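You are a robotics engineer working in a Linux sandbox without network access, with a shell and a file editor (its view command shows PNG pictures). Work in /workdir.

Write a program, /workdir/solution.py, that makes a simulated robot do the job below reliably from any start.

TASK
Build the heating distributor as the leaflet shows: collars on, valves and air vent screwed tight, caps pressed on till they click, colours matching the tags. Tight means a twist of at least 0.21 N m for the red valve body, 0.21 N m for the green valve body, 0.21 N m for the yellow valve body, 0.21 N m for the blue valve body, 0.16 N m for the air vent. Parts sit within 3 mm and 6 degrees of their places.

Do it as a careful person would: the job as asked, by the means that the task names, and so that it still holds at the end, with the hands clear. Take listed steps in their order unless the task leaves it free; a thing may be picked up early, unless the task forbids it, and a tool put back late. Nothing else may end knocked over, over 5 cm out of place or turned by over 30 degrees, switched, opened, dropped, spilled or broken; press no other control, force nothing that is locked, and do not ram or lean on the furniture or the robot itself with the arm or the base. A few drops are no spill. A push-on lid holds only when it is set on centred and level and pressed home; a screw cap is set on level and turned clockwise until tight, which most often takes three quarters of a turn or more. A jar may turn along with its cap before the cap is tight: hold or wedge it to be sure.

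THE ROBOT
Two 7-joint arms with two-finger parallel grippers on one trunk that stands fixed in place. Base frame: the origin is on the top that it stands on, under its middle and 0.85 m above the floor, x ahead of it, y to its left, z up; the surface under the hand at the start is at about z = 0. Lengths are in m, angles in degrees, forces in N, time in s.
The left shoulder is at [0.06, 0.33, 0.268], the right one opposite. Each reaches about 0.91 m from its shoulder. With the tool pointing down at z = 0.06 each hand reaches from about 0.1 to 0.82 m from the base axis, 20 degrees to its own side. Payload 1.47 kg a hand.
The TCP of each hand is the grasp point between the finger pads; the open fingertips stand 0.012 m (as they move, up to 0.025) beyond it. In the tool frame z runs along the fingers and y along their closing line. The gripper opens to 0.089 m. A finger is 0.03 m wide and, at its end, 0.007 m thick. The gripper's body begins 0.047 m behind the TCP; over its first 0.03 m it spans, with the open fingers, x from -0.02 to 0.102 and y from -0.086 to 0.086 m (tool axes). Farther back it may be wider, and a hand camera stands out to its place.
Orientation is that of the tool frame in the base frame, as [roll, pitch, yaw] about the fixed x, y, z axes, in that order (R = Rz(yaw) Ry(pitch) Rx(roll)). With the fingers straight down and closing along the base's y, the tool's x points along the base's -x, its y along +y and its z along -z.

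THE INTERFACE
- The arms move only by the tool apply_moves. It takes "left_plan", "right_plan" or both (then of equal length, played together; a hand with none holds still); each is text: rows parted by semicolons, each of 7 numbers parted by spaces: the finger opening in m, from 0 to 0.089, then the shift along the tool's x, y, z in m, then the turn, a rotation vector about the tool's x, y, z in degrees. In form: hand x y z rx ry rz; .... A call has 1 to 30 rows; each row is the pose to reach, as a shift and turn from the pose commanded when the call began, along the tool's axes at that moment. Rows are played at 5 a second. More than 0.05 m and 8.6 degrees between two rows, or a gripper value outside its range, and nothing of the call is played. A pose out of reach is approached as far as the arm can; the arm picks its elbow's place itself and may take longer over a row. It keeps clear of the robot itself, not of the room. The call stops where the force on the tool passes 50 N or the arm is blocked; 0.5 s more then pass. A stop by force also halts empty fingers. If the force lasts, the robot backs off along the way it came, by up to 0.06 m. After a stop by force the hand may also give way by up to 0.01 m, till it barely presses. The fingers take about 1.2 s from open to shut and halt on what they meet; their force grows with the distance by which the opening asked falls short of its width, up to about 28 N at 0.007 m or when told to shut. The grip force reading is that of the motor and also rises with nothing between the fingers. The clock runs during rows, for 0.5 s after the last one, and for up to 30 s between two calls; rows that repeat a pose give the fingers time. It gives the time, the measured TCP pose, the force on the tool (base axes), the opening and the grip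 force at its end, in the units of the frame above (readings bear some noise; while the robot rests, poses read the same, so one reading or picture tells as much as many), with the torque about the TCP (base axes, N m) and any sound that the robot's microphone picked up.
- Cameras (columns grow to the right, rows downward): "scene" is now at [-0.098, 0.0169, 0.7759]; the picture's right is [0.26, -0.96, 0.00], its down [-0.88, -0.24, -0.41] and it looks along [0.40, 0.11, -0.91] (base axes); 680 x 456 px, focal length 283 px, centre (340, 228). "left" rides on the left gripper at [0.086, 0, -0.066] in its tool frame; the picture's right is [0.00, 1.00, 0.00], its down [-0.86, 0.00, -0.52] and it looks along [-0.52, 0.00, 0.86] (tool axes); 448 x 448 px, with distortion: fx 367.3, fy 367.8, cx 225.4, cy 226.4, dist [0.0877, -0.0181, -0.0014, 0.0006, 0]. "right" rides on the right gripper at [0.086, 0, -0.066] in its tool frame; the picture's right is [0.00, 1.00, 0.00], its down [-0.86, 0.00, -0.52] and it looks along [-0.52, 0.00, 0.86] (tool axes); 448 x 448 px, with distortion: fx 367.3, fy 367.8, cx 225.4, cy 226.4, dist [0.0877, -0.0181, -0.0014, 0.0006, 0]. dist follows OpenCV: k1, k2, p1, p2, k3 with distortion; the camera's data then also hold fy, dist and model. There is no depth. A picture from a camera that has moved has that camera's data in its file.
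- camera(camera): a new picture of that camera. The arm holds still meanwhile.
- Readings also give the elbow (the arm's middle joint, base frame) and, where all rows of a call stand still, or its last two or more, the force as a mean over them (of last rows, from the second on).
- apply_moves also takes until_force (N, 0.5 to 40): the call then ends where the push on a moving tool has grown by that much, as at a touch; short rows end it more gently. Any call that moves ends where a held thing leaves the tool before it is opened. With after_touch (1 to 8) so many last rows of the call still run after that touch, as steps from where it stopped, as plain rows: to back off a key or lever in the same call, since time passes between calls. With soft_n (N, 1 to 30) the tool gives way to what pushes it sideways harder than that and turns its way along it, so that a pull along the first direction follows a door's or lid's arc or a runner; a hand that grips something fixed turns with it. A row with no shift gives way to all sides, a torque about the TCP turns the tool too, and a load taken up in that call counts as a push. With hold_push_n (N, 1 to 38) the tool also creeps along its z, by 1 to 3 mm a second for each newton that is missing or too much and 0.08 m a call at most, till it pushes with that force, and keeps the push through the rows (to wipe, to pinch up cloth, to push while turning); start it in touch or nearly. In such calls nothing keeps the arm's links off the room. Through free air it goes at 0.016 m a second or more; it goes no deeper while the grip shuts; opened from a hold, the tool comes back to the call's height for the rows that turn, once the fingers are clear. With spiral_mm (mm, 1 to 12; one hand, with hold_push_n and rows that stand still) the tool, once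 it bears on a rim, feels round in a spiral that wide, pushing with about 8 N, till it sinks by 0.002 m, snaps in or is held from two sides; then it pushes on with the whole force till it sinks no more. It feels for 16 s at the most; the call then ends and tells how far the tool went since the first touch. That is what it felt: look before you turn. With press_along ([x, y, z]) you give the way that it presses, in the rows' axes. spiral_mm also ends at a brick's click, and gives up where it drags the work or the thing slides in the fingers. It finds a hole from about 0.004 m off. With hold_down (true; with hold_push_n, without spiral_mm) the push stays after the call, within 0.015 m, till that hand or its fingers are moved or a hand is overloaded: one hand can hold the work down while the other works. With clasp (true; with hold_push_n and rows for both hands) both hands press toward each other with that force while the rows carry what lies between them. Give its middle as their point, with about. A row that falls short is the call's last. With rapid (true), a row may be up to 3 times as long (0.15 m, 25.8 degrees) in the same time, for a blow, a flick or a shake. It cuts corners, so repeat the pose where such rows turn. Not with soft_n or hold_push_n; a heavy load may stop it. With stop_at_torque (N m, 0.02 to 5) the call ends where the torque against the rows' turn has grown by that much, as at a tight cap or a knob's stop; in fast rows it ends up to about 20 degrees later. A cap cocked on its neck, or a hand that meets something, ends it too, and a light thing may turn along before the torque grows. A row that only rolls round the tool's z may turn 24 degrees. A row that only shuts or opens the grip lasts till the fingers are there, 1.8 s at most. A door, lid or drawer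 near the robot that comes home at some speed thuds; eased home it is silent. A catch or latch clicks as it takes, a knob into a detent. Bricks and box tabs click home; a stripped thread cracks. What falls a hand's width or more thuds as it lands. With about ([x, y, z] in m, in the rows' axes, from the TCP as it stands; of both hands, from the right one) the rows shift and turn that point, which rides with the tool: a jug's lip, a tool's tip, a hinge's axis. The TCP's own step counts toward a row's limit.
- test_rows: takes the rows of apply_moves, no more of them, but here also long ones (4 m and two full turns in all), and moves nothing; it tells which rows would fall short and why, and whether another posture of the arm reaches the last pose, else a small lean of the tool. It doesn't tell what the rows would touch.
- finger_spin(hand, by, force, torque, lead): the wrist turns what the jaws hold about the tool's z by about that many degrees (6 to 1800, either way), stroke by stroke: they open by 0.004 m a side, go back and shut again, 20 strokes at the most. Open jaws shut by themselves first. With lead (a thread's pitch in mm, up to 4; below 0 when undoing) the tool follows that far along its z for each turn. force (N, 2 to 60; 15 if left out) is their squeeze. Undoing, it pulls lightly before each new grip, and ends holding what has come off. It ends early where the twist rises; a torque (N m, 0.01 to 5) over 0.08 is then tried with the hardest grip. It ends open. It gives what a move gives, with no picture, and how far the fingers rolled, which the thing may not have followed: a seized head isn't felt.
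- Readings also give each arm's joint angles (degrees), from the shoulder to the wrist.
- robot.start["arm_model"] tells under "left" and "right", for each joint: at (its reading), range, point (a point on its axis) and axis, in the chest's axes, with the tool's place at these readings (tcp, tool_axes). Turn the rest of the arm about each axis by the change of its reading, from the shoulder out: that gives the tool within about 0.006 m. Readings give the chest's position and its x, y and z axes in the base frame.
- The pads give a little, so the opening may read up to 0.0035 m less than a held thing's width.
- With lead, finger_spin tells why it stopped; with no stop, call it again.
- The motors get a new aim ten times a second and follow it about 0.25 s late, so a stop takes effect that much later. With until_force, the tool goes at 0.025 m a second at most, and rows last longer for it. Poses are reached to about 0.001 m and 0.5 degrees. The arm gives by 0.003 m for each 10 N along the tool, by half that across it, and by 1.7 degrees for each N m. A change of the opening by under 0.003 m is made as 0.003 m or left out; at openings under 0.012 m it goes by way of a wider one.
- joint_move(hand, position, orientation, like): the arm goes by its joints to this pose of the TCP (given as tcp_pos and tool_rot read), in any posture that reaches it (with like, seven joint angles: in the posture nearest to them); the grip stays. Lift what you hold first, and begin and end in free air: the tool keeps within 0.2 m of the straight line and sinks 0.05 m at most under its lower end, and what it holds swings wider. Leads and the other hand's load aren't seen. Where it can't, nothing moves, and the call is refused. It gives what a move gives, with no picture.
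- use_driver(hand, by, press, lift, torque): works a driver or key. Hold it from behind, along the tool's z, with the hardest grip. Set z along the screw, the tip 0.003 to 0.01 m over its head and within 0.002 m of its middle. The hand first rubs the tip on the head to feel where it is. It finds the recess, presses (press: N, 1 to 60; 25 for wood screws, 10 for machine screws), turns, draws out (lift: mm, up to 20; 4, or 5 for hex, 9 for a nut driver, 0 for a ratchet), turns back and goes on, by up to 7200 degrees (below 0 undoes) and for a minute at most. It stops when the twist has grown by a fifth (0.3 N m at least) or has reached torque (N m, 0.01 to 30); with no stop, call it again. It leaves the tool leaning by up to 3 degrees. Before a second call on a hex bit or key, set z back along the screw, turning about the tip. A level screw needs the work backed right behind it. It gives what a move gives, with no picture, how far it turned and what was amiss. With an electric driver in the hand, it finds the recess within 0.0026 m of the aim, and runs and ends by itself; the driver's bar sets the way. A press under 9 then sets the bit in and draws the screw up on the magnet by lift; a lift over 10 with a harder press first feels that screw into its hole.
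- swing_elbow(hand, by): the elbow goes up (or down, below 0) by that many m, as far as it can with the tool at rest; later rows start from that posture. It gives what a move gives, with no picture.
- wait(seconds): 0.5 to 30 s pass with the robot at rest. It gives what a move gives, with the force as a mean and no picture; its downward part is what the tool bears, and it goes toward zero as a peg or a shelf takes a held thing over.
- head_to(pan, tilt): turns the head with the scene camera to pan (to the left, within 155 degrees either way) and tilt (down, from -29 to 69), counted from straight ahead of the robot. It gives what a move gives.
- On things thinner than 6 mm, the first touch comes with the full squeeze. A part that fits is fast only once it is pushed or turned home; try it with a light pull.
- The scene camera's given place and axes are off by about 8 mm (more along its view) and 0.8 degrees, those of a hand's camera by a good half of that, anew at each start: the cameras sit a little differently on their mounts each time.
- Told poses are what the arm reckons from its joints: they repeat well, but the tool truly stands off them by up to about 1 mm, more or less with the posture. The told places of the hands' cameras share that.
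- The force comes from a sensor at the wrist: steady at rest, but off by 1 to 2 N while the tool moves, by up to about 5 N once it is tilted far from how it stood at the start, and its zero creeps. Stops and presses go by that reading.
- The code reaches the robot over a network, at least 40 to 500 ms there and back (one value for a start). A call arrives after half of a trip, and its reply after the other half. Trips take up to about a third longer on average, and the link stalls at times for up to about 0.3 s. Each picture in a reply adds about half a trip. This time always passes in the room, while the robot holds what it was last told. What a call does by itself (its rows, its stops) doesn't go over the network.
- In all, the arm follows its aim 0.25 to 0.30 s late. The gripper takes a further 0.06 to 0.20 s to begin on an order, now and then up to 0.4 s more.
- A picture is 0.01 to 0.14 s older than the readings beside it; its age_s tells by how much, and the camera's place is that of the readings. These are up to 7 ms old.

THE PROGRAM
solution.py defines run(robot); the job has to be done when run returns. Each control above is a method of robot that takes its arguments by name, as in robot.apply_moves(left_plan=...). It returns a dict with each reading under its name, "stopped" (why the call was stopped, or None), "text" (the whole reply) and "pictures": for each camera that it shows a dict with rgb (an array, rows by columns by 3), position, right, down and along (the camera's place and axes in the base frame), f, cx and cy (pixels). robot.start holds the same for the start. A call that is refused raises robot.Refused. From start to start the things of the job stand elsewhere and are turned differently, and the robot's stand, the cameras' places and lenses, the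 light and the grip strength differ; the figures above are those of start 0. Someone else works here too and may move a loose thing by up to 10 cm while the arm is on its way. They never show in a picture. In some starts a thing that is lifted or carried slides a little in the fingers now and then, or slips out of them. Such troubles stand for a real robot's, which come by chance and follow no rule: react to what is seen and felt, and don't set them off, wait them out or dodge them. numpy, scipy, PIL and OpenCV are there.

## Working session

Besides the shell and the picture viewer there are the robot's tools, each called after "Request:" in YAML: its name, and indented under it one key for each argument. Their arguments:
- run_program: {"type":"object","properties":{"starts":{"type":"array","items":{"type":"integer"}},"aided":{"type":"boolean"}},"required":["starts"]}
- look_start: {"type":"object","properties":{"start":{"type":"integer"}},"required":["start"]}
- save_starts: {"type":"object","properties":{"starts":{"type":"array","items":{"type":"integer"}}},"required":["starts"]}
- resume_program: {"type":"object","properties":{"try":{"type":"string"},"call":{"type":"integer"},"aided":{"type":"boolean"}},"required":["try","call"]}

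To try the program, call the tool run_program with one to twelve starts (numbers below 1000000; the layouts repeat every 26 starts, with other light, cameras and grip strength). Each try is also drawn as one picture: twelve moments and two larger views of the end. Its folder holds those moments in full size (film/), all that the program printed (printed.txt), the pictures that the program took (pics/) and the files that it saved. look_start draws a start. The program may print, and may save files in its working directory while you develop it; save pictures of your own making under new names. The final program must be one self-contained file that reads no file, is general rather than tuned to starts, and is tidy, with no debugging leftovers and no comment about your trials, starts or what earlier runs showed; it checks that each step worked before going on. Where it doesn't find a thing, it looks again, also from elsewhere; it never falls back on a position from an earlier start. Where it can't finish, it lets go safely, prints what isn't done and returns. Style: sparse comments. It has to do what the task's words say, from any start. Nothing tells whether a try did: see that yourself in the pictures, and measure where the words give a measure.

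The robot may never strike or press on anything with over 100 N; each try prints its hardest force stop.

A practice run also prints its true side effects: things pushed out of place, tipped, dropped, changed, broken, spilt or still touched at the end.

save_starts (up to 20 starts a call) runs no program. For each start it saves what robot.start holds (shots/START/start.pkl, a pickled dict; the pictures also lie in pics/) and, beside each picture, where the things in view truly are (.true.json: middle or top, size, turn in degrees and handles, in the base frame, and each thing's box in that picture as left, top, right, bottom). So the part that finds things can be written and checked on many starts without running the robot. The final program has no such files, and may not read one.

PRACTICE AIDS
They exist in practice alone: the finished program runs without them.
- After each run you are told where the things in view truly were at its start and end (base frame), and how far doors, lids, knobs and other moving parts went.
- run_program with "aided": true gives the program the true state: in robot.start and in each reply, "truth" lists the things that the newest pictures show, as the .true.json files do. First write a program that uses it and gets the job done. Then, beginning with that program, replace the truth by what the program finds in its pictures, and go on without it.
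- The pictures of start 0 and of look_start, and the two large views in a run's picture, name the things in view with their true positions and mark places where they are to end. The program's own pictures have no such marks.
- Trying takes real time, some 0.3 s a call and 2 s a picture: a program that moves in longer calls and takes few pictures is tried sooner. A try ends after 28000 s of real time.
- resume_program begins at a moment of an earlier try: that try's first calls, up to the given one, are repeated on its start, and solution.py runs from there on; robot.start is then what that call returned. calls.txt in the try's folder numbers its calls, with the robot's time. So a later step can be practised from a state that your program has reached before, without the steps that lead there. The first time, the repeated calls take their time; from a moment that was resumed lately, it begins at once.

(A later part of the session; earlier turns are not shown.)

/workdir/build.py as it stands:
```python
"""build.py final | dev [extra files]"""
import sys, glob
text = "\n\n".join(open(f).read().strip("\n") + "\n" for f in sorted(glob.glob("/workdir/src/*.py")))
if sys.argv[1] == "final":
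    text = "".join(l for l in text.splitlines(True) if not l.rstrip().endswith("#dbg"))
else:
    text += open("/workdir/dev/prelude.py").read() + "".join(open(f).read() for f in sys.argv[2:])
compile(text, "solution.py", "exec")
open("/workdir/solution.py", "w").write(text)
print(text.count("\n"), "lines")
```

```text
truly, parts that move: canister lever turns from 0 (shut) to 45 (open) degrees: 0 at the start, 0 to 0 on the way, 0 at the end; canister cover turns from 0 (shut) to 88 (open) degrees: -0 at the start, -0 to -0 on the way, -0 at the end; rice cooker cancel button slides from 0 (shut) to 3 (open) mm: -0 at the start, -0 to -0 on the way, -0 at the end; rice cooker cook button slides from 0 (shut) to 3 (open) mm: -0 at the start, -0 to -0 on the way, -0 at the end; kitchen scale tare button slides from 0 (shut) to 2 (open) mm: -0 at the start, -0 to -0 on the way, -0 at the end; camping stove knob turns from 0 (shut) to 150 (open) degrees: 0 at the start, 0 to 0 on the way, 0 at the end; lid lock handle turns from 0 (shut) to 90 (open) degrees: 0 at the start, 0 to 0 on the way, 0 at the end; rice cooker lid turns from 0 (shut) to 92 (open) degrees: -0 at the start, -0 to -0 on the way, -0 at the end
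the left hand fell short; trying again
the air vent was not gripped; trying again
the air vent is not where it was; trying again
the air vent is not where it was; trying again
The distributor is built.

start 971990: the program ran to its end; ended at 1502 s after 623 calls; force stops 0; side effects: none; picture: runs/036_start971990/film.png
truly, at the start (base frame, m): distributor bar middle [0.226, 0.045, 0.044], turned 44.0 degrees; seal collar middle [0.257, 0.518, 0.009], turned -116.0 degrees; seal collar middle [0.256, 0.438, 0.009], turned -90.0 degrees; seal collar middle [0.241, 0.34, 0.009], turned 128.0 degrees; seal collar middle [0.253, 0.284, 0.009], turned -154.0 degrees; red valve body middle [0.32, 0.345, 0.018], turned -14.0 degrees; red valve cap middle [0.285, -0.4, 0.017], turned -3.0 degrees; green valve body middle [0.357, 0.52, 0.018], turned -62.0 degrees; green valve cap middle [0.225, -0.17, 0.017], turned -64.0 degrees; yellow valve body middle [0.322, 0.287, 0.018], turned 146.0 degrees; yellow valve cap middle [0.333, -0.324, 0.017], turned -75.0 degrees; blue valve body middle [0.325, 0.415, 0.018], turned -111.0 degrees; blue valve cap middle [0.334, -0.384, 0.017], turned 150.0 degrees; air vent middle [0.237, -0.249, 0.019], turned -9.0 degrees; noodle pot middle [0.58, 0.065, 0.151], turned -90.0 degrees; canister lever middle [0.429, -0.063, 0.062], turned to 0.0 degrees (shut 0.0, open 45.0)
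truly, at the end (base frame, m): distributor bar middle [0.226, 0.045, 0.044], turned 44.0 degrees; seal collar middle [0.159, -0.022, 0.071], turned -132.0 degrees; seal collar middle [0.2, 0.019, 0.071], turned -121.0 degrees; seal collar middle [0.241, 0.06, 0.071], turned 173.0 degrees; seal collar middle [0.282, 0.1, 0.071], turned -96.0 degrees; red valve body middle [0.158, -0.021, 0.099], turned 163.0 degrees; red valve cap middle [0.158, -0.021, 0.123], turned -50.0 degrees; green valve body middle [0.2, 0.02, 0.099], turned -141.0 degrees; green valve cap middle [0.2, 0.02, 0.123], turned -5.0 degrees; yellow valve body middle [0.241, 0.06, 0.099], turned -60.0 degrees; yellow valve cap middle [0.241, 0.06, 0.123], turned -46.0 degrees; blue valve body middle [0.283, 0.1, 0.099], turned 66.0 degrees; blue valve cap middle [0.283, 0.1, 0.123], turned -107.0 degrees; air vent middle [0.32, 0.137, 0.094], turned -21.0 degrees; leaflet middle [0.273, -0.677, 0.133], turned -88.0 degrees; rice cooker cancel button middle [0.49, 0.451, 0.075], slid to -0.0 (shut 0.0, open 0.003)
truly, parts that move: canister lever turns from 0 (shut) to 45 (open) degrees: 0 at the start, 0 to 0 on the way, 0 at the end; camping stove knob turns from 0 (shut) to 150 (open) degrees: 0 at the start, 0 to 0 on the way, 0 at the end; rice cooker cancel button slides from 0 (shut) to 3 (open) mm: -0 at the start, -0 to -0 on the way, -0 at the end; kitchen scale tare button slides from 0 (shut) to 2 (open) mm: -0 at the start, -0 to -0 on the way, -0 at the end; rice cooker cook button slides from 0 (shut) to 3 (open) mm: -0 at the start, -0 to -0 on the way, -0 at the end; lid lock handle turns from 0 (shut) to 90 (open) degrees: 0 at the start, 0 to 0 on the way, 0 at the end; rice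 cooker lid turns from 0 (shut) to 92 (open) degrees: -0 at the start, -0 to -0 on the way, -0 at the end; canister cover turns from 0 (shut) to 88 (open) degrees: -0 at the start, -0 to -0 on the way, -0 at the end
there is no room for the fingers at the yellow valve; trying again
The distributor is built.

start 91904: the program ran to its end; ended at 1340 s after 642 calls; force stops 0; side effects: none; picture: runs/036_start91904/film.png
truly, at the start (base frame, m): distributor bar middle [0.238, -0.153, 0.044], turned -101.0 degrees; seal collar middle [0.224, 0.303, 0.009], turned 82.0 degrees; seal collar middle [0.277, 0.254, 0.009], turned 132.0 degrees; seal collar middle [0.224, 0.173, 0.009], turned 124.0 degrees; seal collar middle [0.247, 0.105, 0.009], turned -91.0 degrees; red valve body middle [0.305, 0.154, 0.018], turned 56.0 degrees; green valve body middle [0.337, 0.324, 0.018], turned 78.0 degrees; green valve cap middle [0.341, -0.377, 0.017], turned -124.0 degrees; yellow valve body middle [0.353, 0.123, 0.018], turned 57.0 degrees; yellow valve cap middle [0.268, -0.558, 0.017], turned -105.0 degrees; blue valve body middle [0.36, 0.227, 0.018], turned -3.0 degrees; blue valve cap middle [0.319, -0.451, 0.017], turned -82.0 degrees; air vent middle [0.34, -0.526, 0.019], turned 170.0 degrees; noodle pot middle [0.58, -0.135, 0.151], turned -90.0 degrees; rice cooker cook button middle [0.49, 0.179, 0.075], slid to -0.0 (shut 0.0, open 0.003); camping stove knob middle [0.435, -0.32, 0.05], turned to 0.0 degrees (shut 0.0, open 150.0)
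truly, at the end (base frame, m): distributor bar middle [0.237, -0.152, 0.044], turned -101.0 degrees; seal collar middle [0.222, -0.229, 0.071], turned 159.0 degrees; seal collar middle [0.255, -0.06, 0.071], turned 135.0 degrees; seal collar middle [0.233, -0.173, 0.071], turned -158.0 degrees; seal collar middle [0.244, -0.116, 0.071], turned -103.0 degrees; red valve body middle [0.255, -0.059, 0.099], turned -85.0 degrees; red valve cap middle [0.255, -0.059, 0.123], turned -154.0 degrees; green valve body middle [0.244, -0.116, 0.099], turned 16.0 degrees; green valve cap middle [0.244, -0.116, 0.123], turned -90.0 degrees; yellow valve body middle [0.233, -0.173, 0.099], turned 15.0 degrees; yellow valve cap middle [0.233, -0.173, 0.123], turned -26.0 degrees; blue valve body middle [0.221, -0.23, 0.099], turned -119.0 degrees; blue valve cap middle [0.221, -0.23, 0.123], turned -64.0 degrees; air vent middle [0.211, -0.281, 0.094], turned 144.0 degrees; small blue tray middle [0.286, -0.49, 0.006], turned -93.0 degrees; kitchen scale tare button middle [0.454, -0.54, 0.019], slid to -0.0 (shut 0.0, open 0.002)
truly, parts that move: rice cooker cook button slides from 0 (shut) to 3 (open) mm: -0 at the start, -0 to -0 on the way, -0 at the end; camping stove knob turns from 0 (shut) to 150 (open) degrees: 0 at the start, 0 to 0 on the way, 0 at the end; lid lock handle turns from 0 (shut) to 90 (open) degrees: 0 at the start, 0 to 0 on the way, 0 at the end; rice cooker lid turns from 0 (shut) to 92 (open) degrees: -0 at the start, -0 to -0 on the way, -0 at the end; kitchen scale tare button slides from 0 (shut) to 2 (open) mm: -0 at the start, -0 to -0 on the way, -0 at the end; rice cooker cancel button slides from 0 (shut) to 3 (open) mm: -0 at the start,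 -0 to -0 on the way, -0 at the end; canister lever turns from 0 (shut) to 45 (open) degrees: 0 at the start, 0 to 0 on the way, 0 at the end; canister cover turns from 0 (shut) to 88 (open) degrees: -0 at the start, -0 to -0 on the way, -0 at the end
the yellow valve was not gripped; trying again
the yellow valve is not where it was; trying again
The distributor is built.

start 801707: the program ran to its end; ended at 1238 s after 662 calls; force stops 0; side effects: none; picture: runs/036_start801707/film.png
truly, at the start (base frame, m): distributor bar middle [0.242, -0.016, 0.044], turned -19.0 degrees; seal collar middle [0.26, 0.405, 0.009], turned -59.0 degrees; seal collar middle [0.251, 0.319, 0.009], turned -89.0 degrees; seal collar middle [0.253, 0.269, 0.009], turned -75.0 degrees; seal collar middle [0.225, 0.199, 0.009], turned -56.0 degrees; red valve body middle [0.341, 0.265, 0.018], turned -19.0 degrees; red valve cap middle [0.25, -0.399, 0.017], turned -134.0 degrees; green valve body middle [0.298, 0.168, 0.018], turned 169.0 degrees; green valve cap middle [0.28, -0.513, 0.017], turned 40.0 degrees; yellow valve body middle [0.347, 0.167, 0.018], turned -87.0 degrees; yellow valve cap middle [0.243, -0.28, 0.017], turned 25.0 degrees; blue valve body middle [0.312, 0.353, 0.018], turned 109.0 degrees; blue valve cap middle [0.213, -0.459, 0.017], turned -152.0 degrees; air vent middle [0.313, -0.41, 0.019], turned -175.0 degrees; noodle pot middle [0.58, -0.035, 0.151], turned -90.0 degrees; camping stove middle [0.58, -0.085, 0.054], turned -90.0 degrees
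truly, at the end (base frame, m): distributor bar middle [0.242, -0.015, 0.044], turned -19.0 degrees; seal collar middle [0.263, -0.022, 0.071], turned 11.0 degrees; seal collar middle [0.153, 0.016, 0.071], turned -109.0 degrees; seal collar middle [0.207, -0.003, 0.071], turned -94.0 degrees; seal collar middle [0.318, -0.04, 0.071], turned 105.0 degrees; red valve body middle [0.153, 0.016, 0.099], turned -51.0 degrees; red valve cap middle [0.153, 0.016, 0.123], turned -123.0 degrees; green valve body middle [0.207, -0.003, 0.099], turned 46.0 degrees; green valve cap middle [0.207, -0.003, 0.123], turned -10.0 degrees; yellow valve body middle [0.262, -0.022, 0.099], turned -51.0 degrees; yellow valve cap middle [0.262, -0.022, 0.123], turned 34.0 degrees; blue valve body middle [0.317, -0.04, 0.099], turned 19.0 degrees; blue valve cap middle [0.317, -0.04, 0.123], turned -170.0 degrees; air vent middle [0.366, -0.057, 0.094], turned 63.0 degrees; leaflet middle [0.296, -0.782, 0.133], turned -90.0 degrees; noodle block middle [0.52, -0.63, 0.041], turned -80.0 degrees
truly, parts that move: canister lever turns from 0 (shut) to 45 (open) degrees: 0 at the start, 0 to 0 on the way, 0 at the end; lid lock handle turns from 0 (shut) to 90 (open) degrees: 0 at the start, 0 to 0 on the way, 0 at the end; rice cooker lid turns from 0 (shut) to 92 (open) degrees: -0 at the start, -0 to -0 on the way, -0 at the end; rice cooker cook button slides from 0 (shut) to 3 (open) mm: -0 at the start, -0 to -0 on the way, -0 at the end; rice cooker cancel button slides from 0 (shut) to 3 (open) mm: -0 at the start, -0 to -0 on the way, -0 at the end; camping stove knob turns from 0 (shut) to 150 (open) degrees: 0 at the start, 0 to 0 on the way, 0 at the end; kitchen scale tare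 button slides from 0 (shut) to 2 (open) mm: -0 at the start, -0 to -0 on the way, -0 at the end; canister cover turns from 0 (shut) to 88 (open) degrees: -0 at the start, -0 to -0 on the way, -0 at the end
The distributor is built.

start 449745: the program ran to its end; ended at 1301 s after 672 calls; force stops 0; side effects: none; picture: runs/036_start449745/film.png
truly, at the start (base frame, m): distributor bar middle [0.242, -0.016, 0.044], turned -19.0 degrees; seal collar middle [0.26, 0.405, 0.009], turned -59.0 degrees; seal collar middle [0.251, 0.319, 0.009], turned -89.0 degrees; seal collar middle [0.253, 0.269, 0.009], turned -75.0 degrees; seal collar middle [0.225, 0.199, 0.009], turned -56.0 degrees; red valve body middle [0.341, 0.265, 0.018], turned -19.0 degrees; red valve cap middle [0.25, -0.399, 0.017], turned -134.0 degrees; green valve body middle [0.298, 0.168, 0.018], turned 169.0 degrees; green valve cap middle [0.28, -0.513, 0.017], turned 40.0 degrees; yellow valve body middle [0.347, 0.167, 0.018], turned -87.0 degrees; yellow valve cap middle [0.243, -0.28, 0.017], turned 25.0 degrees; blue valve body middle [0.312, 0.353, 0.018], turned 109.0 degrees; blue valve cap middle [0.213, -0.459, 0.017], turned -152.0 degrees; air vent middle [0.313, -0.41, 0.019], turned -175.0 degrees; noodle pot middle [0.58, -0.035, 0.151], turned -90.0 degrees; rice cooker cook button middle [0.49, 0.279, 0.075], slid to -0.0 (shut 0.0, open 0.003)
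truly, at the end (base frame, m): distributor bar middle [0.245, -0.016, 0.044], turned -19.0 degrees; seal collar middle [0.265, -0.023, 0.071], turned 11.0 degrees; seal collar middle [0.32, -0.043, 0.071], turned -76.0 degrees; red valve body middle [0.155, 0.015, 0.099], turned 27.0 degrees; red valve cap middle [0.155, 0.015, 0.123], turned -124.0 degrees; green valve body middle [0.21, -0.004, 0.099], turned -68.0 degrees; green valve cap middle [0.21, -0.004, 0.123], turned 5.0 degrees; yellow valve body middle [0.265, -0.023, 0.099], turned 162.0 degrees; yellow valve cap middle [0.265, -0.023, 0.123], turned 34.0 degrees; blue valve body middle [0.32, -0.042, 0.099], turned 130.0 degrees; blue valve cap middle [0.32, -0.042, 0.123], turned 172.0 degrees; air vent middle [0.369, -0.059, 0.094], turned 50.0 degrees; leaflet middle [0.296, -0.782, 0.133], turned -90.0 degrees; noodle block middle [0.52, -0.63, 0.041], turned -80.0 degrees; noodle bowl middle [0.52, -0.63, 0.038], turned -161.0 degrees; kitchen scale tare button middle [0.454, -0.44, 0.019], slid to -0.0 (shut 0.0, open 0.002)
truly, parts that move: rice cooker cook button slides from 0 (shut) to 3 (open) mm: -0 at the start, -0 to -0 on the way, -0 at the end; canister lever turns from 0 (shut) to 45 (open) degrees: 0 at the start, 0 to 0 on the way, 0 at the end; camping stove knob turns from 0 (shut) to 150 (open) degrees: 0 at the start, 0 to 0 on the way, 0 at the end; rice cooker cancel button slides from 0 (shut) to 3 (open) mm: -0 at the start, -0 to -0 on the way, -0 at the end; lid lock handle turns from 0 (shut) to 90 (open) degrees: 0 at the start, 0 to 0 on the way, 0 at the end; rice cooker lid turns from 0 (shut) to 92 (open) degrees: -0 at the start, -0 to -0 on the way, -0 at the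 end; canister cover turns from 0 (shut) to 88 (open) degrees: -0 at the start, -0 to -0 on the way, -0 at the end; kitchen scale tare button slides from 0 (shut) to 2 (open) mm: -0 at the start, -0 to -0 on the way, -0 at the end
the blue valve is not where it was; trying again
the left arm was stopped on its way; trying again
the blue valve is not where it was; trying again
the blue valve is not where it was; trying again
there is no room for the fingers at the yellow valve; trying again
The distributor is built.

start 37952: the program ran to its end; ended at 1350 s after 620 calls; force stops 0; side effects: none; picture: runs/036_start37952/film.png
truly, at the start (base frame, m): distributor bar middle [0.258, 0.04, 0.044], turned -33.0 degrees; seal collar middle [0.266, 0.511, 0.009], turned -102.0 degrees; seal collar middle [0.309, 0.32, 0.009], turned -129.0 degrees; seal collar middle [0.226, 0.393, 0.009], turned 174.0 degrees; seal collar middle [0.235, 0.318, 0.009], turned 83.0 degrees; red valve body middle [0.336, 0.371, 0.028], turned -90.0 degrees; red valve cap middle [0.27, -0.324, 0.017], turned 4.0 degrees; green valve body middle [0.352, 0.489, 0.018], turned 29.0 degrees; green valve cap middle [0.216, -0.356, 0.017], turned 167.0 degrees; yellow valve body middle [0.366, 0.307, 0.018], turned -95.0 degrees; yellow valve cap middle [0.323, -0.358, 0.017], turned 101.0 degrees; blue valve body middle [0.322, 0.425, 0.018], turned -105.0 degrees; blue valve cap middle [0.311, -0.21, 0.017], turned 128.0 degrees; air vent middle [0.215, -0.209, 0.019], turned -48.0 degrees; canister lever middle [0.429, -0.063, 0.062], turned to 0.0 degrees (shut 0.0, open 45.0); camping stove knob middle [0.435, -0.12, 0.05], turned to 0.0 degrees (shut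 0.0, open 150.0)
truly, at the end (base frame, m): distributor bar middle [0.259, 0.039, 0.044], turned -33.0 degrees; seal collar middle [0.179, 0.09, 0.071], turned -75.0 degrees; seal collar middle [0.277, 0.027, 0.071], turned -176.0 degrees; seal collar middle [0.228, 0.058, 0.071], turned 50.0 degrees; red valve body middle [0.179, 0.09, 0.099], turned -154.0 degrees; red valve cap middle [0.179, 0.09, 0.123], turned 31.0 degrees; green valve body middle [0.227, 0.059, 0.099], turned 56.0 degrees; green valve cap middle [0.227, 0.059, 0.123], turned 105.0 degrees; yellow valve body middle [0.276, 0.028, 0.099], turned 58.0 degrees; yellow valve cap middle [0.276, 0.028, 0.123], turned 113.0 degrees; blue valve body middle [0.325, -0.003, 0.099], turned 42.0 degrees; blue valve cap middle [0.325, -0.003, 0.123], turned 125.0 degrees; air vent middle [0.369, -0.031, 0.094], turned -67.0 degrees; leaflet middle [0.235, -0.685, 0.133], turned -89.0 degrees; rice cooker cancel button middle [0.49, 0.451, 0.075], slid to -0.0 (shut 0.0, open 0.003); noodle block middle [0.52, -0.53, 0.041], turned -80.0 degrees
truly, parts that move: canister lever turns from 0 (shut) to 45 (open) degrees: 0 at the start, 0 to 0 on the way, 0 at the end; camping stove knob turns from 0 (shut) to 150 (open) degrees: 0 at the start, 0 to 0 on the way, 0 at the end; rice cooker cancel button slides from 0 (shut) to 3 (open) mm: -0 at the start, -0 to -0 on the way, -0 at the end; rice cooker cook button slides from 0 (shut) to 3 (open) mm: -0 at the start, -0 to -0 on the way, -0 at the end; rice cooker lid turns from 0 (shut) to 92 (open) degrees: -0 at the start, -0 to -0 on the way, -0 at the end; kitchen scale tare button slides from 0 (shut) to 2 (open) mm: -0 at the start, -0 to -0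 on the way, -0 at the end
The distributor is built.
```

```bash
cd /workdir; ls runs/036_start352749; cmp solution.py /tmp/final_2.py && echo same; cat runs/036_start352749/printed.txt; head -5 runs/036_start352749/calls.txt | cut -c1-400; grep -n -i "stop" runs/036_start352749/calls.txt | grep -v stop_at | cut -c1-300 | tail -20
```

```text
calls.txt
film
film.png
pics
printed.txt
solution.py
same
the left arm was stopped on its way; trying again
the left arm was stopped on its way; trying again
a blue valve can't be found
Not done: blue valve, air vent, red cap, green cap, yellow cap, blue cap
1 1.6 s joint_move
2 3.9 s joint_move
3 6.2 s joint_move
4 6.3 s camera
5 7.8 s joint_move
```

View /workdir/runs/036_start352749/film.png

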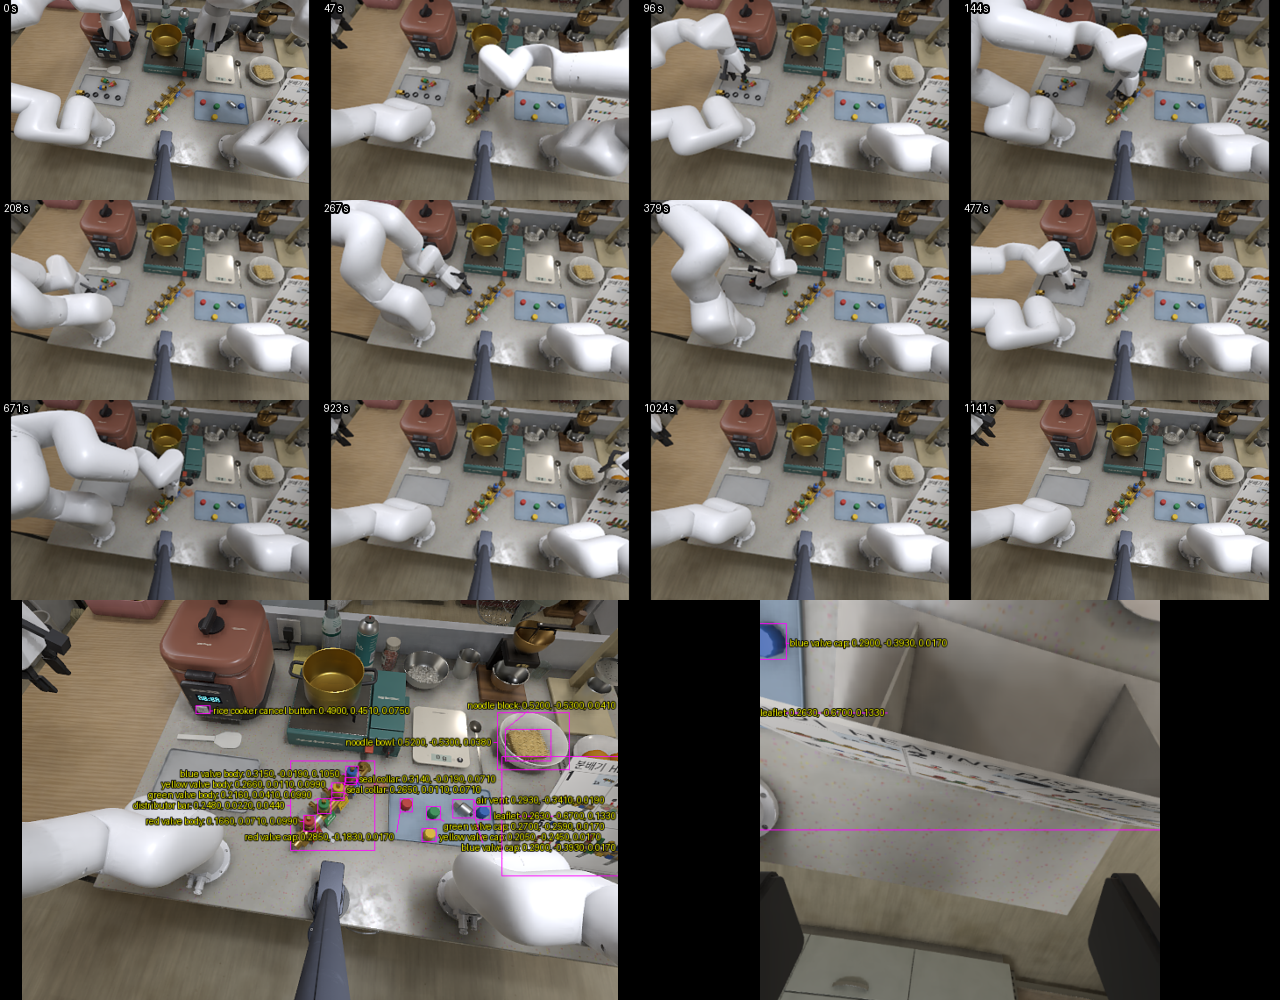

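```bash
cd /workdir; sed -n 280,325p src/h_job.py
```

```text
    # ------------------------------------------------------------ mounting

    def mount(self, arm, seats):
        """Sets the held part on the first of the seats that it can be brought to."""
        bench, kind = self.bench, arm.held.kind
        seat = min(seats, key=lambda seat: (seat.misses, seat.x))
        for attempt in range(4):
            def over(yaw, z):
                return bench.bar @ Pose((seat.x, 0, z), turn(Z, yaw)) @ arm.held.pose.inverse

            solids, yaws = bench.solids(seat.x), np.arange(0, 360, 15)
            room = hand_room([over(yaw, seat.start) for yaw in yaws], kind.girth + 0.012, solids)
            yaws, room = yaws[room > 0.001], room[room > 0.001]
            tolls = 3000 * np.maximum(0.01 - room, 0) + 40 * attempt * arm.random.random(len(yaws))
            paths = [[over(yaw, CLEAR_Z + 0.012), over(yaw, seat.start)] for yaw in yaws]
            arm.travel(arm.ways(paths, solids, bench.aloft, tolls), bench.aloft)
            self.check_hold(arm)
            view = arm.look()
            if not measure_held(arm, view, 0.15 if attempt else 0.03):
                raise Trouble(f"the {kind.name} has shifted in the fingers")
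            view.block(moved_balls(arm.pose, arm.load))
            if not bench.follow_bar(view):
                self.seek_bar(arm)
            elif self.set_on(arm, seat):
                return seat
            else:
                seat.misses += 1
                self.withdraw(arm)
        raise Trouble(f"the {kind.name} did not go onto its place")

    def set_on(self, arm, seat):
        """Lowers the held part onto the seat; tells whether it came to rest at the right height."""
        held, stud = arm.held, self.bench.bar((seat.x, 0, 0))
        axis = (arm.pose @ held.pose).axis
        tool = Pose(R=aligning(axis, Z) @ arm.pose.R)
        tool = tool + (stud - tool(held.pose.p))
        arm.settle(tool + max(seat.entry + 0.012, CLEAR_Z) * Z)
        if arm.feel(tool.p + (seat.entry + 0.008) * Z, 0, 5):
            return False
        # Each miss tells where the stud is not, and a touch on its chamfer that it is near.
        spots = 0.0004 * vec(*product(range(-12, 13), range(-12, 13), [0]))
        belief, heights = (1 + (np.linalg.norm(spots, axis=1) / 0.0015) ** 2) ** -2.0, []
        for _ in range(8):
            aim = tool + spots[np.argmax(belief)]
            arm.settle(aim + (seat.entry + 0.007) * Z, within=0.0015)
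```

```bash
cd /workdir; awk '$2>640 && $2<800' runs/036_start352749/calls.txt | tr '\n' ';' | cut -c1-3000; echo; ls runs/036_start352749/pics | grep png | tr '\n' ' ' | cut -c1-2500; echo; cat /tmp/t4.py; cat dev/mkresume.py
```

```text
315 642.1 s apply_moves;316 643.7 s apply_moves;317 646.9 s apply_moves;318 648.2 s apply_moves;319 649.0 s apply_moves;320 652.2 s apply_moves;321 653.8 s apply_moves;322 657.1 s apply_moves;323 658.5 s apply_moves;324 659.2 s apply_moves;325 661.7 s apply_moves;326 662.9 s apply_moves;327 663.9 s apply_moves;328 665.2 s apply_moves;329 666.3 s apply_moves;330 667.0 s apply_moves;331 667.8 s apply_moves;332 668.6 s apply_moves;333 669.4 s apply_moves;334 670.2 s apply_moves;335 670.9 s apply_moves;336 671.7 s apply_moves;337 672.5 s apply_moves;338 673.3 s apply_moves;339 674.0 s apply_moves;340 674.8 s apply_moves;341 675.6 s apply_moves;342 676.4 s apply_moves;343 677.2 s apply_moves;344 677.9 s apply_moves;345 678.7 s apply_moves;346 679.5 s apply_moves;347 680.7 s apply_moves;348 681.9 s apply_moves;349 681.9 s camera;350 684.5 s joint_move;351 684.5 s camera;352 687.2 s joint_move;353 687.3 s camera;354 689.5 s joint_move;355 689.5 s camera;356 693.0 s joint_move;357 693.0 s camera;358 695.4 s joint_move;359 699.7 s joint_move;360 701.0 s joint_move;361 701.1 s camera;362 705.5 s joint_move;363 706.9 s joint_move;364 706.9 s camera;365 709.6 s joint_move;366 713.3 s joint_move;367 714.5 s joint_move;368 714.6 s camera;369 718.3 s joint_move;370 719.6 s joint_move;371 719.6 s camera;372 722.3 s joint_move;373 723.7 s joint_move;374 725.8 s joint_move;375 725.8 s camera;376 728.5 s joint_move;377 729.9 s joint_move;378 732.5 s joint_move;379 732.5 s camera;380 735.9 s joint_move;381 736.7 s joint_move;382 738.5 s joint_move;383 739.9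 s joint_move;384 741.3 s joint_move;385 741.4 s camera;386 745.8 s joint_move;387 747.3 s joint_move;388 749.0 s joint_move;389 750.3 s joint_move;390 750.3 s camera;391 752.8 s joint_move;392 752.9 s camera;393 756.7 s joint_move;394 756.8 s camera;395 760.1 s joint_move;396 762.3 s joint_move;397 765.1 s joint_move;398 767.7 s joint_move;399 767.8 s camera;400 771.1 s joint_move;401 772.7 s joint_move;402 776.2 s joint_move;403 776.3 s camera;404 780.1 s joint_move;405 784.8 s joint_move;406 784.9 s camera;407 788.0 s joint_move;408 790.1 s joint_move;409 790.1 s camera;410 793.5 s joint_move;411 794.3 s joint_move;412 795.9 s joint_move;413 796.0 s camera;414 799.9 s joint_move;

000_left.png 000_right.png 000_scene.png 005_right.png 007_right.png 009_right.png 013_left.png 015_left.png 018_left.png 020_left.png 026_right.png 028_right.png 032_right.png 034_right.png 039_left.png 041_left.png 045_left.png 047_left.png 050_left.png 063_left.png 070_left.png 073_left.png 084_left.png 092_left.png 095_left.png 105_left.png 113_left.png 116_left.png 125_left.png 134_left.png 139_left.png 158_left.png 171_left.png 191_left.png 212_left.png 222_left.png 257_left.png 260_left.png 269_left.png 308_left.png 311_left.png 327_left.png 336_left.png 391_left.png 393_left.png 395_left.png 397_left.png 399_left.png 403_right.png 407_left.png 411_right.png 414_left.png 418_right.png 422_left.png 428_left.png 434_left.png 436_left.png 438_left.png 443_right.png 447_left.png 450_right.png 454_left.png 458_left.png 461_right.png 464_left.png 470_left.png 472_left.png 474_left.png 477_left.png 480_right.png 483_left.png 487_right.png 491_left.png 495_right.png 504_left.png 510_left.png 512_left.png 514_left.png 517_right.png 520_left.png 523_right.png 526_left.png 530_right.png 533_left.png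 537_left.png 539_left.png 541_left.png 543_left.png 546_right.png 549_left.png 553_right.png 557_left.png 562_right.png 567_left.png 575_left.png 583_left.png 585_left.png 587_left.png 592_right.png 596_left.png 600_right.png 604_left.png 607_left.png 615_right.png 620_left.png 628_left.png 630_left.png 632_left.png 634_left.png 637_right.png 640_left.png 643_right.png 646_left.png 650_right.png 657_left.png 

exec(open('/workdir/dev/final_views.py').read())
run=sys.argv[1]; ns=list(map(int,sys.argv[2:]))
V,M=raw_views(run); ims=[]
for v in V:
    if v.n in ns:
        im=v.rgb.copy(); cv2.putText(im,f"{v.n} {v.tool.p.round(3)}",(5,20),0,0.5,(255,0,0),2); ims.append(im)
sheet(ims,4)
"""mkresume.py RUN CALL [extra files]: dev build that carries on from that call with the state logged there"""
import sys,pickle,base64,subprocess,glob,os
run,call=sys.argv[1],int(sys.argv[2]); M=[]
with open(f'/workdir/runs/{run}/meta.pkl','rb') as f:
    while True:
        try: M.append(pickle.load(f))
        except Exception: break
before=[m for m in M if m['call']<=call]; after=[m for m in M if m['call']>call]
m=dict(before[-1]); m['seats']=after[0]['seats'] if after else m['seats']; m.pop('truth')
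m['mounts']={x['cam']:(x['fix'],x['measured']) for x in M if x['call']<=max(call,60)}
m['model']=pickle.load(open(f"/workdir/shots/{int(run.split('start')[1])%26}/start.pkl",'rb'))['arm_model']
open('/tmp/xr.py','w').write(f'''
import base64
_M=pickle.loads(base64.b64decode({base64.b64encode(pickle.dumps(m))!r}))
_li=Link.__init__
def _li2(self,robot):
    robot.start.setdefault("arm_model",_M["model"]); _li(self,robot)
Link.__init__=_li2
def _stock(job):
    m,b=_M,job.bench; K={{k.name:k for k in (COLLAR,VENT,*VALVES.values(),*CAPS.values())}}
    for a in job.arms:
        fix,a.mount.measured=m["mounts"][a.side]; a.mount.fix=Pose(*fix); a.opening=a.width
    b.bar=Pose(*m["bar"]); b.trays=[Pose(*t) for t in m["trays"]]; b.tags=[n.split()[0] for n,*_ in m["seats"][4:8]]; b.seats=leaflet_seats(b.tags)
    for s,(n,x,z,st) in zip(b.seats,m["seats"]): s.z,s.state=z,st
    b.parts=[Part(K[n],Pose(*p),me) for n,p,me in m["parts"]]; job.lost=b.bar.p; job.busy={{a for a in job.arms if a.side==m["cam"]}}
Job.take_stock=_stock
''')
subprocess.run(['python3','/workdir/build.py','dev','/tmp/xr.py',*sys.argv[3:]])
```

```bash
cd /workdir; export OMP_NUM_THREADS=1 OPENBLAS_NUM_THREADS=1; awk '$1>110 && $1<316 {printf "%s:%s:%s ", $1,$2,substr($4,1,1)}' runs/036_start352749/calls.txt; echo; python3 /tmp/t4.py 036_start352749 125 134 139 158 171 191 212 222 257 260 269 308 311 327 336 391
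```

```text
111:226.8:c 112:229.8:j 113:235.2:j 114:236.1:j 115:236.2:c 116:239.9:a 117:240.7:a 118:241.4:a 119:249.8:a 120:251.2:a 121:252.4:a 122:253.6:a 123:255.1:a 124:260.6:j 125:267.4:a 126:270.4:a 127:271.6:a 128:273.5:a 129:275.8:j 130:277.4:j 131:278.4:j 132:278.4:c 133:280.6:a 134:281.3:a 135:288.2:a 136:289.6:a 137:290.5:a 138:291.5:a 139:293.1:a 140:295.1:j 141:295.9:j 142:298.8:j 143:300.4:j 144:300.5:c 145:305.5:a 146:306.3:a 147:314.6:a 148:316.0:a 149:317.2:a 150:318.4:a 151:320.0:a 152:322.0:j 153:324.2:j 154:325.2:j 155:332.0:a 156:335.2:a 157:336.3:a 158:339.1:a 159:343.4:j 160:346.6:j 161:346.6:c 162:350.0:a 163:359.4:a 164:360.8:a 165:361.8:a 166:363.0:a 167:364.6:a 168:366.8:j 169:368.4:j 170:370.5:j 171:371.4:j 172:378.8:a 173:379.6:a 174:382.6:a 175:383.8:a 176:385.7:a 177:387.9:j 178:389.3:j 179:390.3:j 180:390.3:c 181:392.9:a 182:393.6:a 183:400.4:a 184:401.8:a 185:402.7:a 186:403.8:a 187:405.4:a 188:407.2:j 189:407.3:c 190:409.3:a 191:410.1:a 192:412.5:a 193:414.7:a 194:415.4:a 195:419.6:a 196:420.6:a 197:423.8:a 198:424.6:a 199:426.0:a 200:426.7:a 201:431.1:a 202:432.1:a 203:435.3:a 204:436.5:a 205:437.2:a 206:441.6:a 207:442.6:a 208:445.8:a 209:447.0:a 210:447.8:a 211:450.8:a 212:451.9:a 213:452.9:a 214:453.7:a 215:455.1:a 216:457.7:a 217:458.5:a 218:459.3:a 219:460.1:a 220:461.2:a 221:462.4:a 222:462.5:c 223:465.3:j 224:467.5:j 225:467.5:c 226:470.2:a 227:476.8:a 228:478.2:a 229:479.1:a 230:480.3:a 231:482.6:a 232:484.9:j 233:485.0:c 234:486.3:a 235:487.1:a 236:489.5:a 237:491.8:a 238:492.6:a 239:494.2:a 240:495.8:a 241:499.3:a 242:500.0:a 243:501.2:a 244:502.0:a 245:505.6:a 246:507.0:a 247:510.2:a 248:511.5:a 249:512.3:a 250:515.9:a 251:517.1:a 252:520.3:a 253:521.5:a 254:522.2:a 255:525.8:a 256:527.0:a 257:530.2:a 258:531.4:a 259:532.2:a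 260:534.5:a 261:535.6:a 262:536.6:a 263:537.8:a 264:543.2:a 265:543.9:a 266:544.7:a 267:545.5:a 268:546.7:a 269:548.6:a 270:548.7:c 271:551.4:j 272:553.1:j 273:553.1:c 274:557.0:a 275:557.8:a 276:566.2:a 277:567.6:a 278:568.5:a 279:569.7:a 280:571.3:a 281:576.6:j 282:583.6:a 283:586.8:a 284:588.0:a 285:589.9:a 286:592.1:j 287:593.0:j 288:593.0:c 289:595.8:a 290:602.6:a 291:604.0:a 292:605.1:a 293:606.1:a 294:607.7:a 295:609.7:j 296:609.8:c 297:611.1:a 298:611.9:a 299:613.4:a 300:615.9:a 301:616.6:a 302:618.9:a 303:619.6:a 304:620.8:a 305:622.4:a 306:625.8:a 307:626.6:a 308:628.0:a 309:628.8:a 310:631.9:a 311:633.5:a 312:636.7:a 313:638.1:a 314:638.9:a 315:642.1:a 
```

View /tmp/m.png

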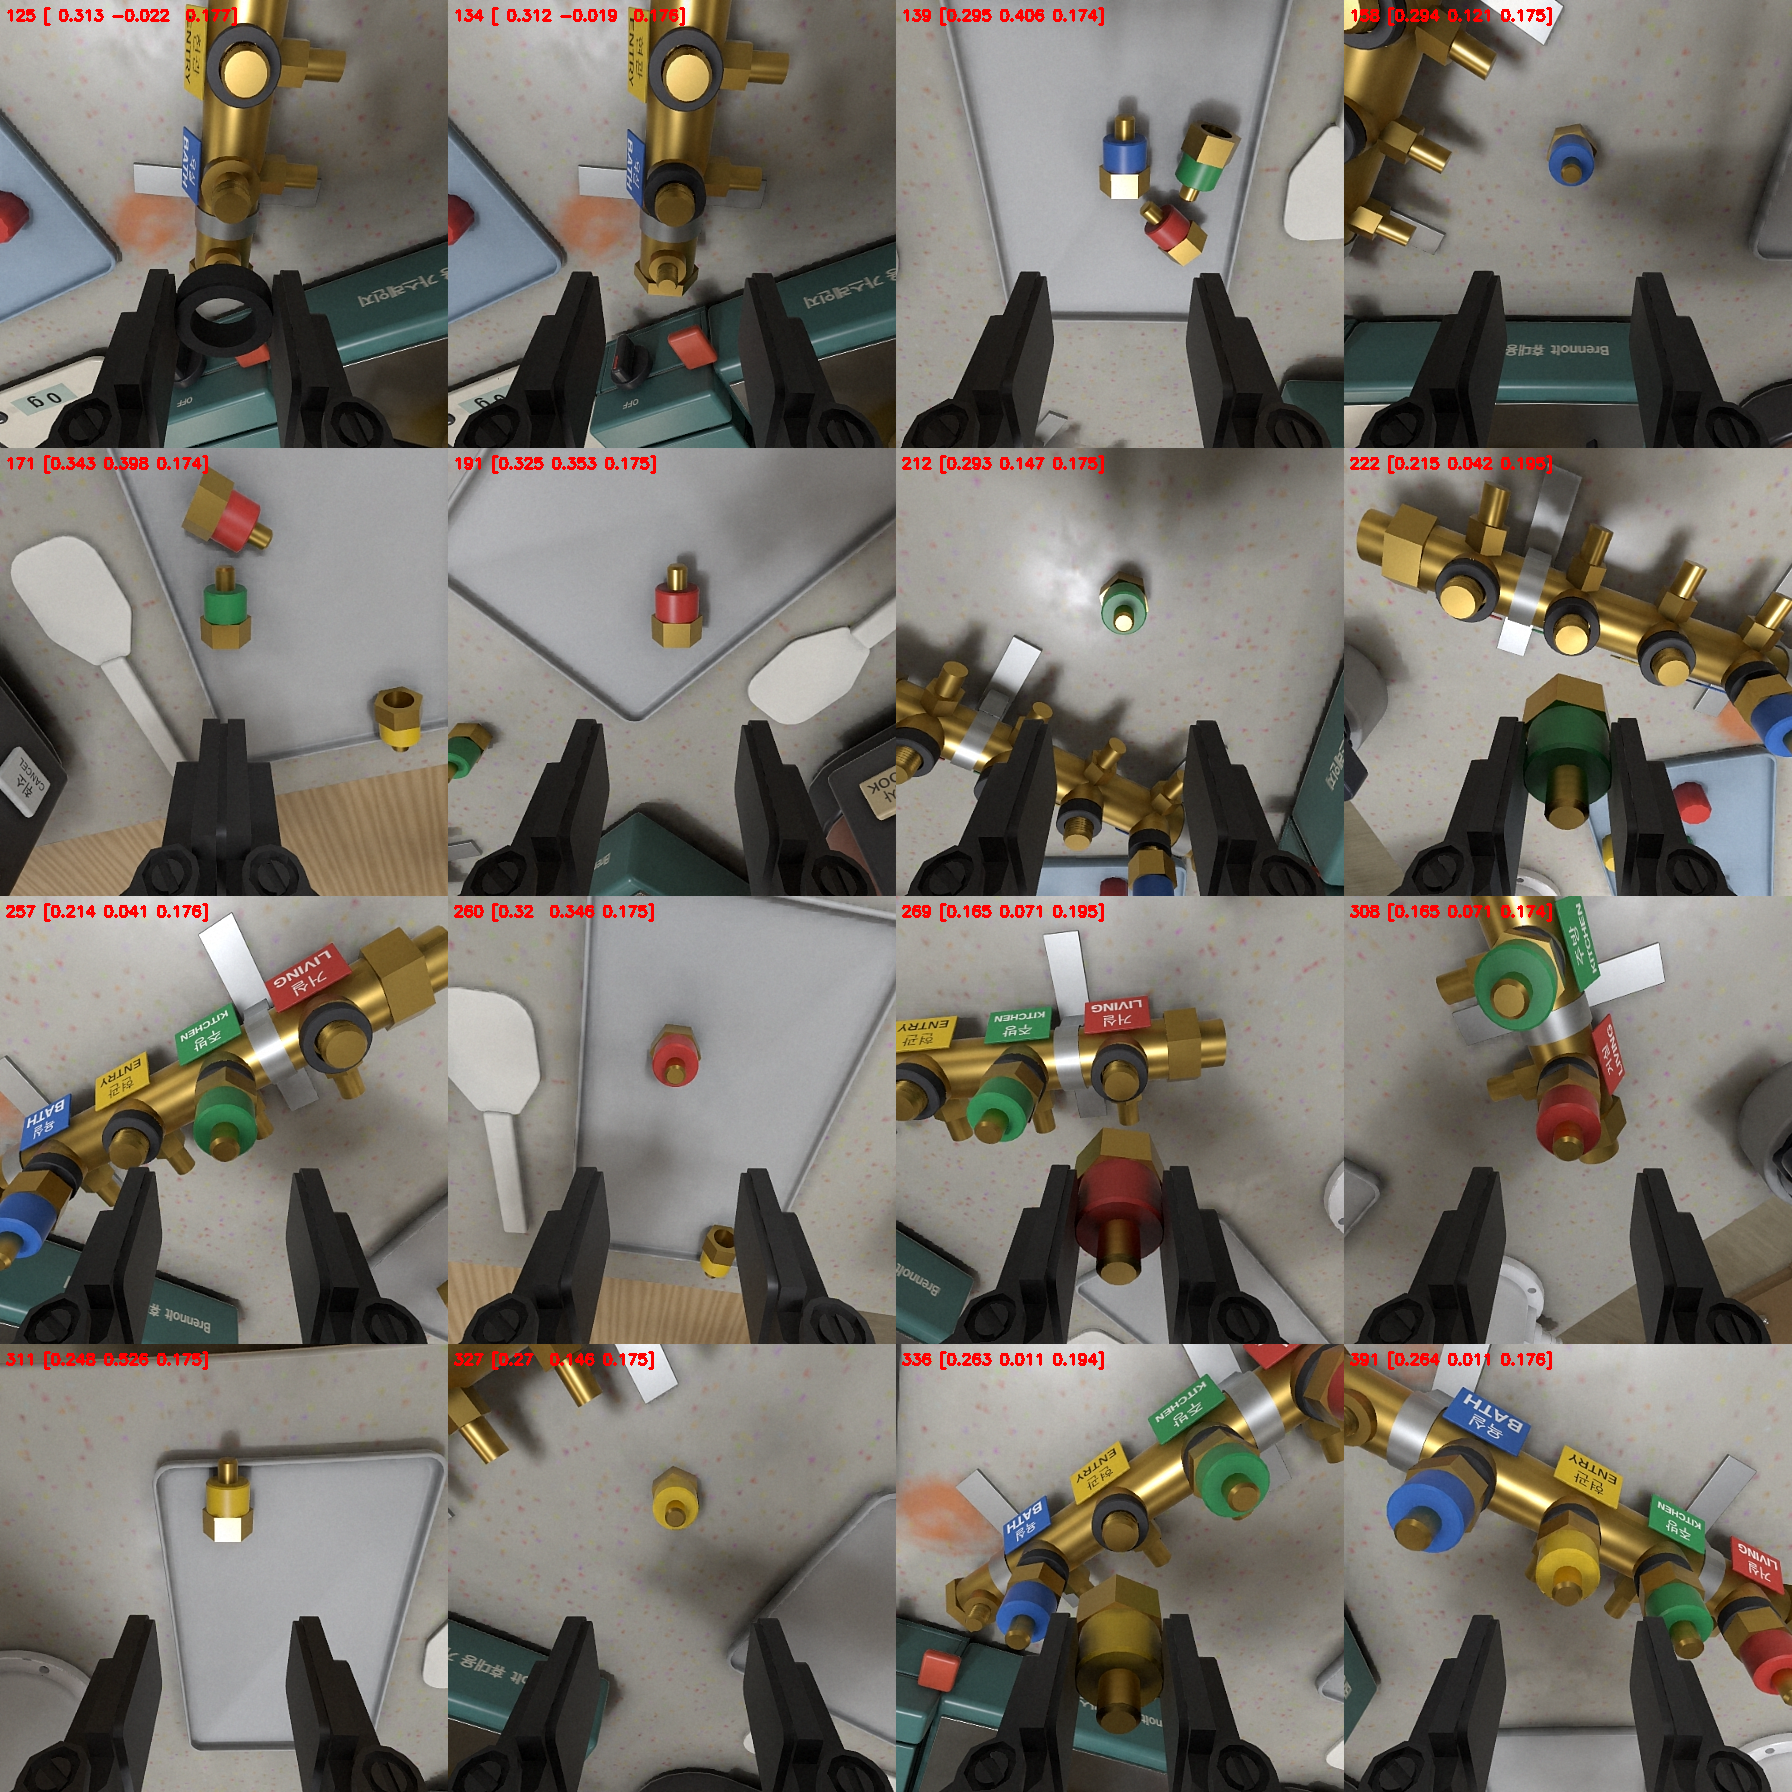

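```bash
cd /workdir; cat > solution.py <<'EOF'
from PIL import Image
def run(robot):
    s = robot.start
    print(s["text"][:900])
    r = robot.wait(seconds=0.5)
    print({k: r[k] for k in ("clock", "left_tcp_pos", "left_opening", "left_grasp_force", "left_contact_force")})
    print([l for l in r["text"].splitlines() if l.startswith("heard")])
    robot.camera(camera="left")
EOF
```

```text
(no output)
```

Request:
resume_program:
  try: "036_start352749"
  call: 140

```text
start 352749: the program ran to its end; ended at 296 s after 2 calls; force stops 0; side effects: none; picture: runs/037_start352749/film.png
truly, at the start (base frame, m): distributor bar middle [0.248, 0.022, 0.044], turned -32.0 degrees; seal collar middle [0.241, 0.482, 0.009], turned 7.0 degrees; seal collar middle [0.251, 0.434, 0.009], turned -91.0 degrees; seal collar middle [0.25, 0.367, 0.009], turned -91.0 degrees; seal collar middle [0.249, 0.3, 0.009], turned -91.0 degrees; red valve body middle [0.327, 0.354, 0.018], turned 135.0 degrees; red valve cap middle [0.285, -0.183, 0.017], turned -116.0 degrees; green valve body middle [0.344, 0.399, 0.018], turned -106.0 degrees; green valve cap middle [0.27, -0.259, 0.017], turned -143.0 degrees; yellow valve body middle [0.25, 0.526, 0.018], turned 86.0 degrees; yellow valve cap middle [0.205, -0.245, 0.017], turned -25.0 degrees; blue valve body middle [0.297, 0.407, 0.018], turned 90.0 degrees; blue valve cap middle [0.29, -0.393, 0.017], turned 20.0 degrees; air vent middle [0.293, -0.341, 0.019], turned 108.0 degrees; rice cooker cook button middle [0.49, 0.379, 0.075], slid to -0.0 (shut 0.0, open 0.003); canister lever middle [0.429, -0.063, 0.062], turned to 0.0 degrees (shut 0.0, open 45.0)
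truly, at the end (base frame, m): distributor bar middle [0.248, 0.022, 0.044], turned -32.0 degrees; seal collar middle [0.314, -0.019, 0.071], turned -100.0 degrees; seal collar middle [0.265, 0.011, 0.071], turned 117.0 degrees; seal collar middle [0.168, 0.072, 0.071], turned -123.0 degrees; seal collar middle [0.216, 0.041, 0.071], turned -122.0 degrees; red valve body middle [0.327, 0.354, 0.018], turned 135.0 degrees; red valve cap middle [0.285, -0.183, 0.017], turned -116.0 degrees; green valve body middle [0.345, 0.399, 0.018], turned -107.0 degrees; green valve cap middle [0.27, -0.259, 0.017], turned -143.0 degrees; yellow valve cap middle [0.205, -0.245, 0.017], turned -25.0 degrees; blue valve body middle [0.315, -0.019, 0.105], turned 94.0 degrees; blue valve cap middle [0.29, -0.393, 0.017], turned 20.0 degrees; air vent middle [0.293, -0.341, 0.019], turned 108.0 degrees; canister lever middle [0.429, -0.063, 0.062], turned to 0.0 degrees (shut 0.0, open 45.0); camping stove knob middle [0.435, -0.12, 0.05], turned to 0.0 degrees (shut 0.0, open 150.0); noodle pot middle [0.58, 0.065, 0.151], turned -90.0 degrees
truly, parts that move: rice cooker cook button slides from 0 (shut) to 3 (open) mm: -0 at the start, -0 to -0 on the way, -0 at the end; canister lever turns from 0 (shut) to 45 (open) degrees: 0 at the start, 0 to 0 on the way, 0 at the end; rice cooker cancel button slides from 0 (shut) to 3 (open) mm: -0 at the start, -0 to -0 on the way, -0 at the end; camping stove knob turns from 0 (shut) to 150 (open) degrees: 0 at the start, 0 to 0 on the way, 0 at the end; kitchen scale tare button slides from 0 (shut) to 2 (open) mm: -0 at the start, -0 to -0 on the way, -0 at the end; rice cooker lid turns from 0 (shut) to 92 (open) degrees: -0 at the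 start, -0 to -0 on the way, -0 at the end
clock: 295.1
left_tcp_pos: [0.3157, -0.0199, 0.1938]
left_tool_rot: [-179.9, -0.2, -164.9]
left_contact_force: [0.1, 0.2, -0.3]
left_ft_torque: [-0.02, 0.0, 0.01]
left_opening: 0.0
left_grasp_force: 21.7
left_joint angles: [2.6, -7.2, 49.8, 127.9, 6.8, 57.0, -116.5]
left_elbow: [0.055, 0.29, 0.5629]
right_tcp_pos: [0.3041, -0.5988, 0.3619]
right_tool_rot: [179.5, 0.4, 94.3]
right_contact_force: [-0.1, 0.7, -0.1]
right_ft_torque: [-0.11, 0.0, 0.0]
right_opening: 0.0888
right_grasp_force: 0.1
right_joint angles: [10.6, -33.6, -41.7, 116.0, -21.7, 89.8, -120.3]
right_elbow: [-0.0611, -0.388, 0.534]
chest position: [-0.0001, 0.0, 0.268]
chest axes: [[1.0, 0.0, 0.0], [0.0, 1.0, 0.0], [0.0, 0.0, 1.0]]
head pan, tilt: [7.9, 64.9]
stopped (left hand): the held thing left the tool; the commanded pose is now the measured one
{'clock': 296.2, 'left_tcp_pos': [0.3158, -0.0199, 0.1939], 'left_opening': 0.0, 'left_grasp_force': 21.9, 'left_contact_force': [0.1, 0.2, -0.2]}
[]
```

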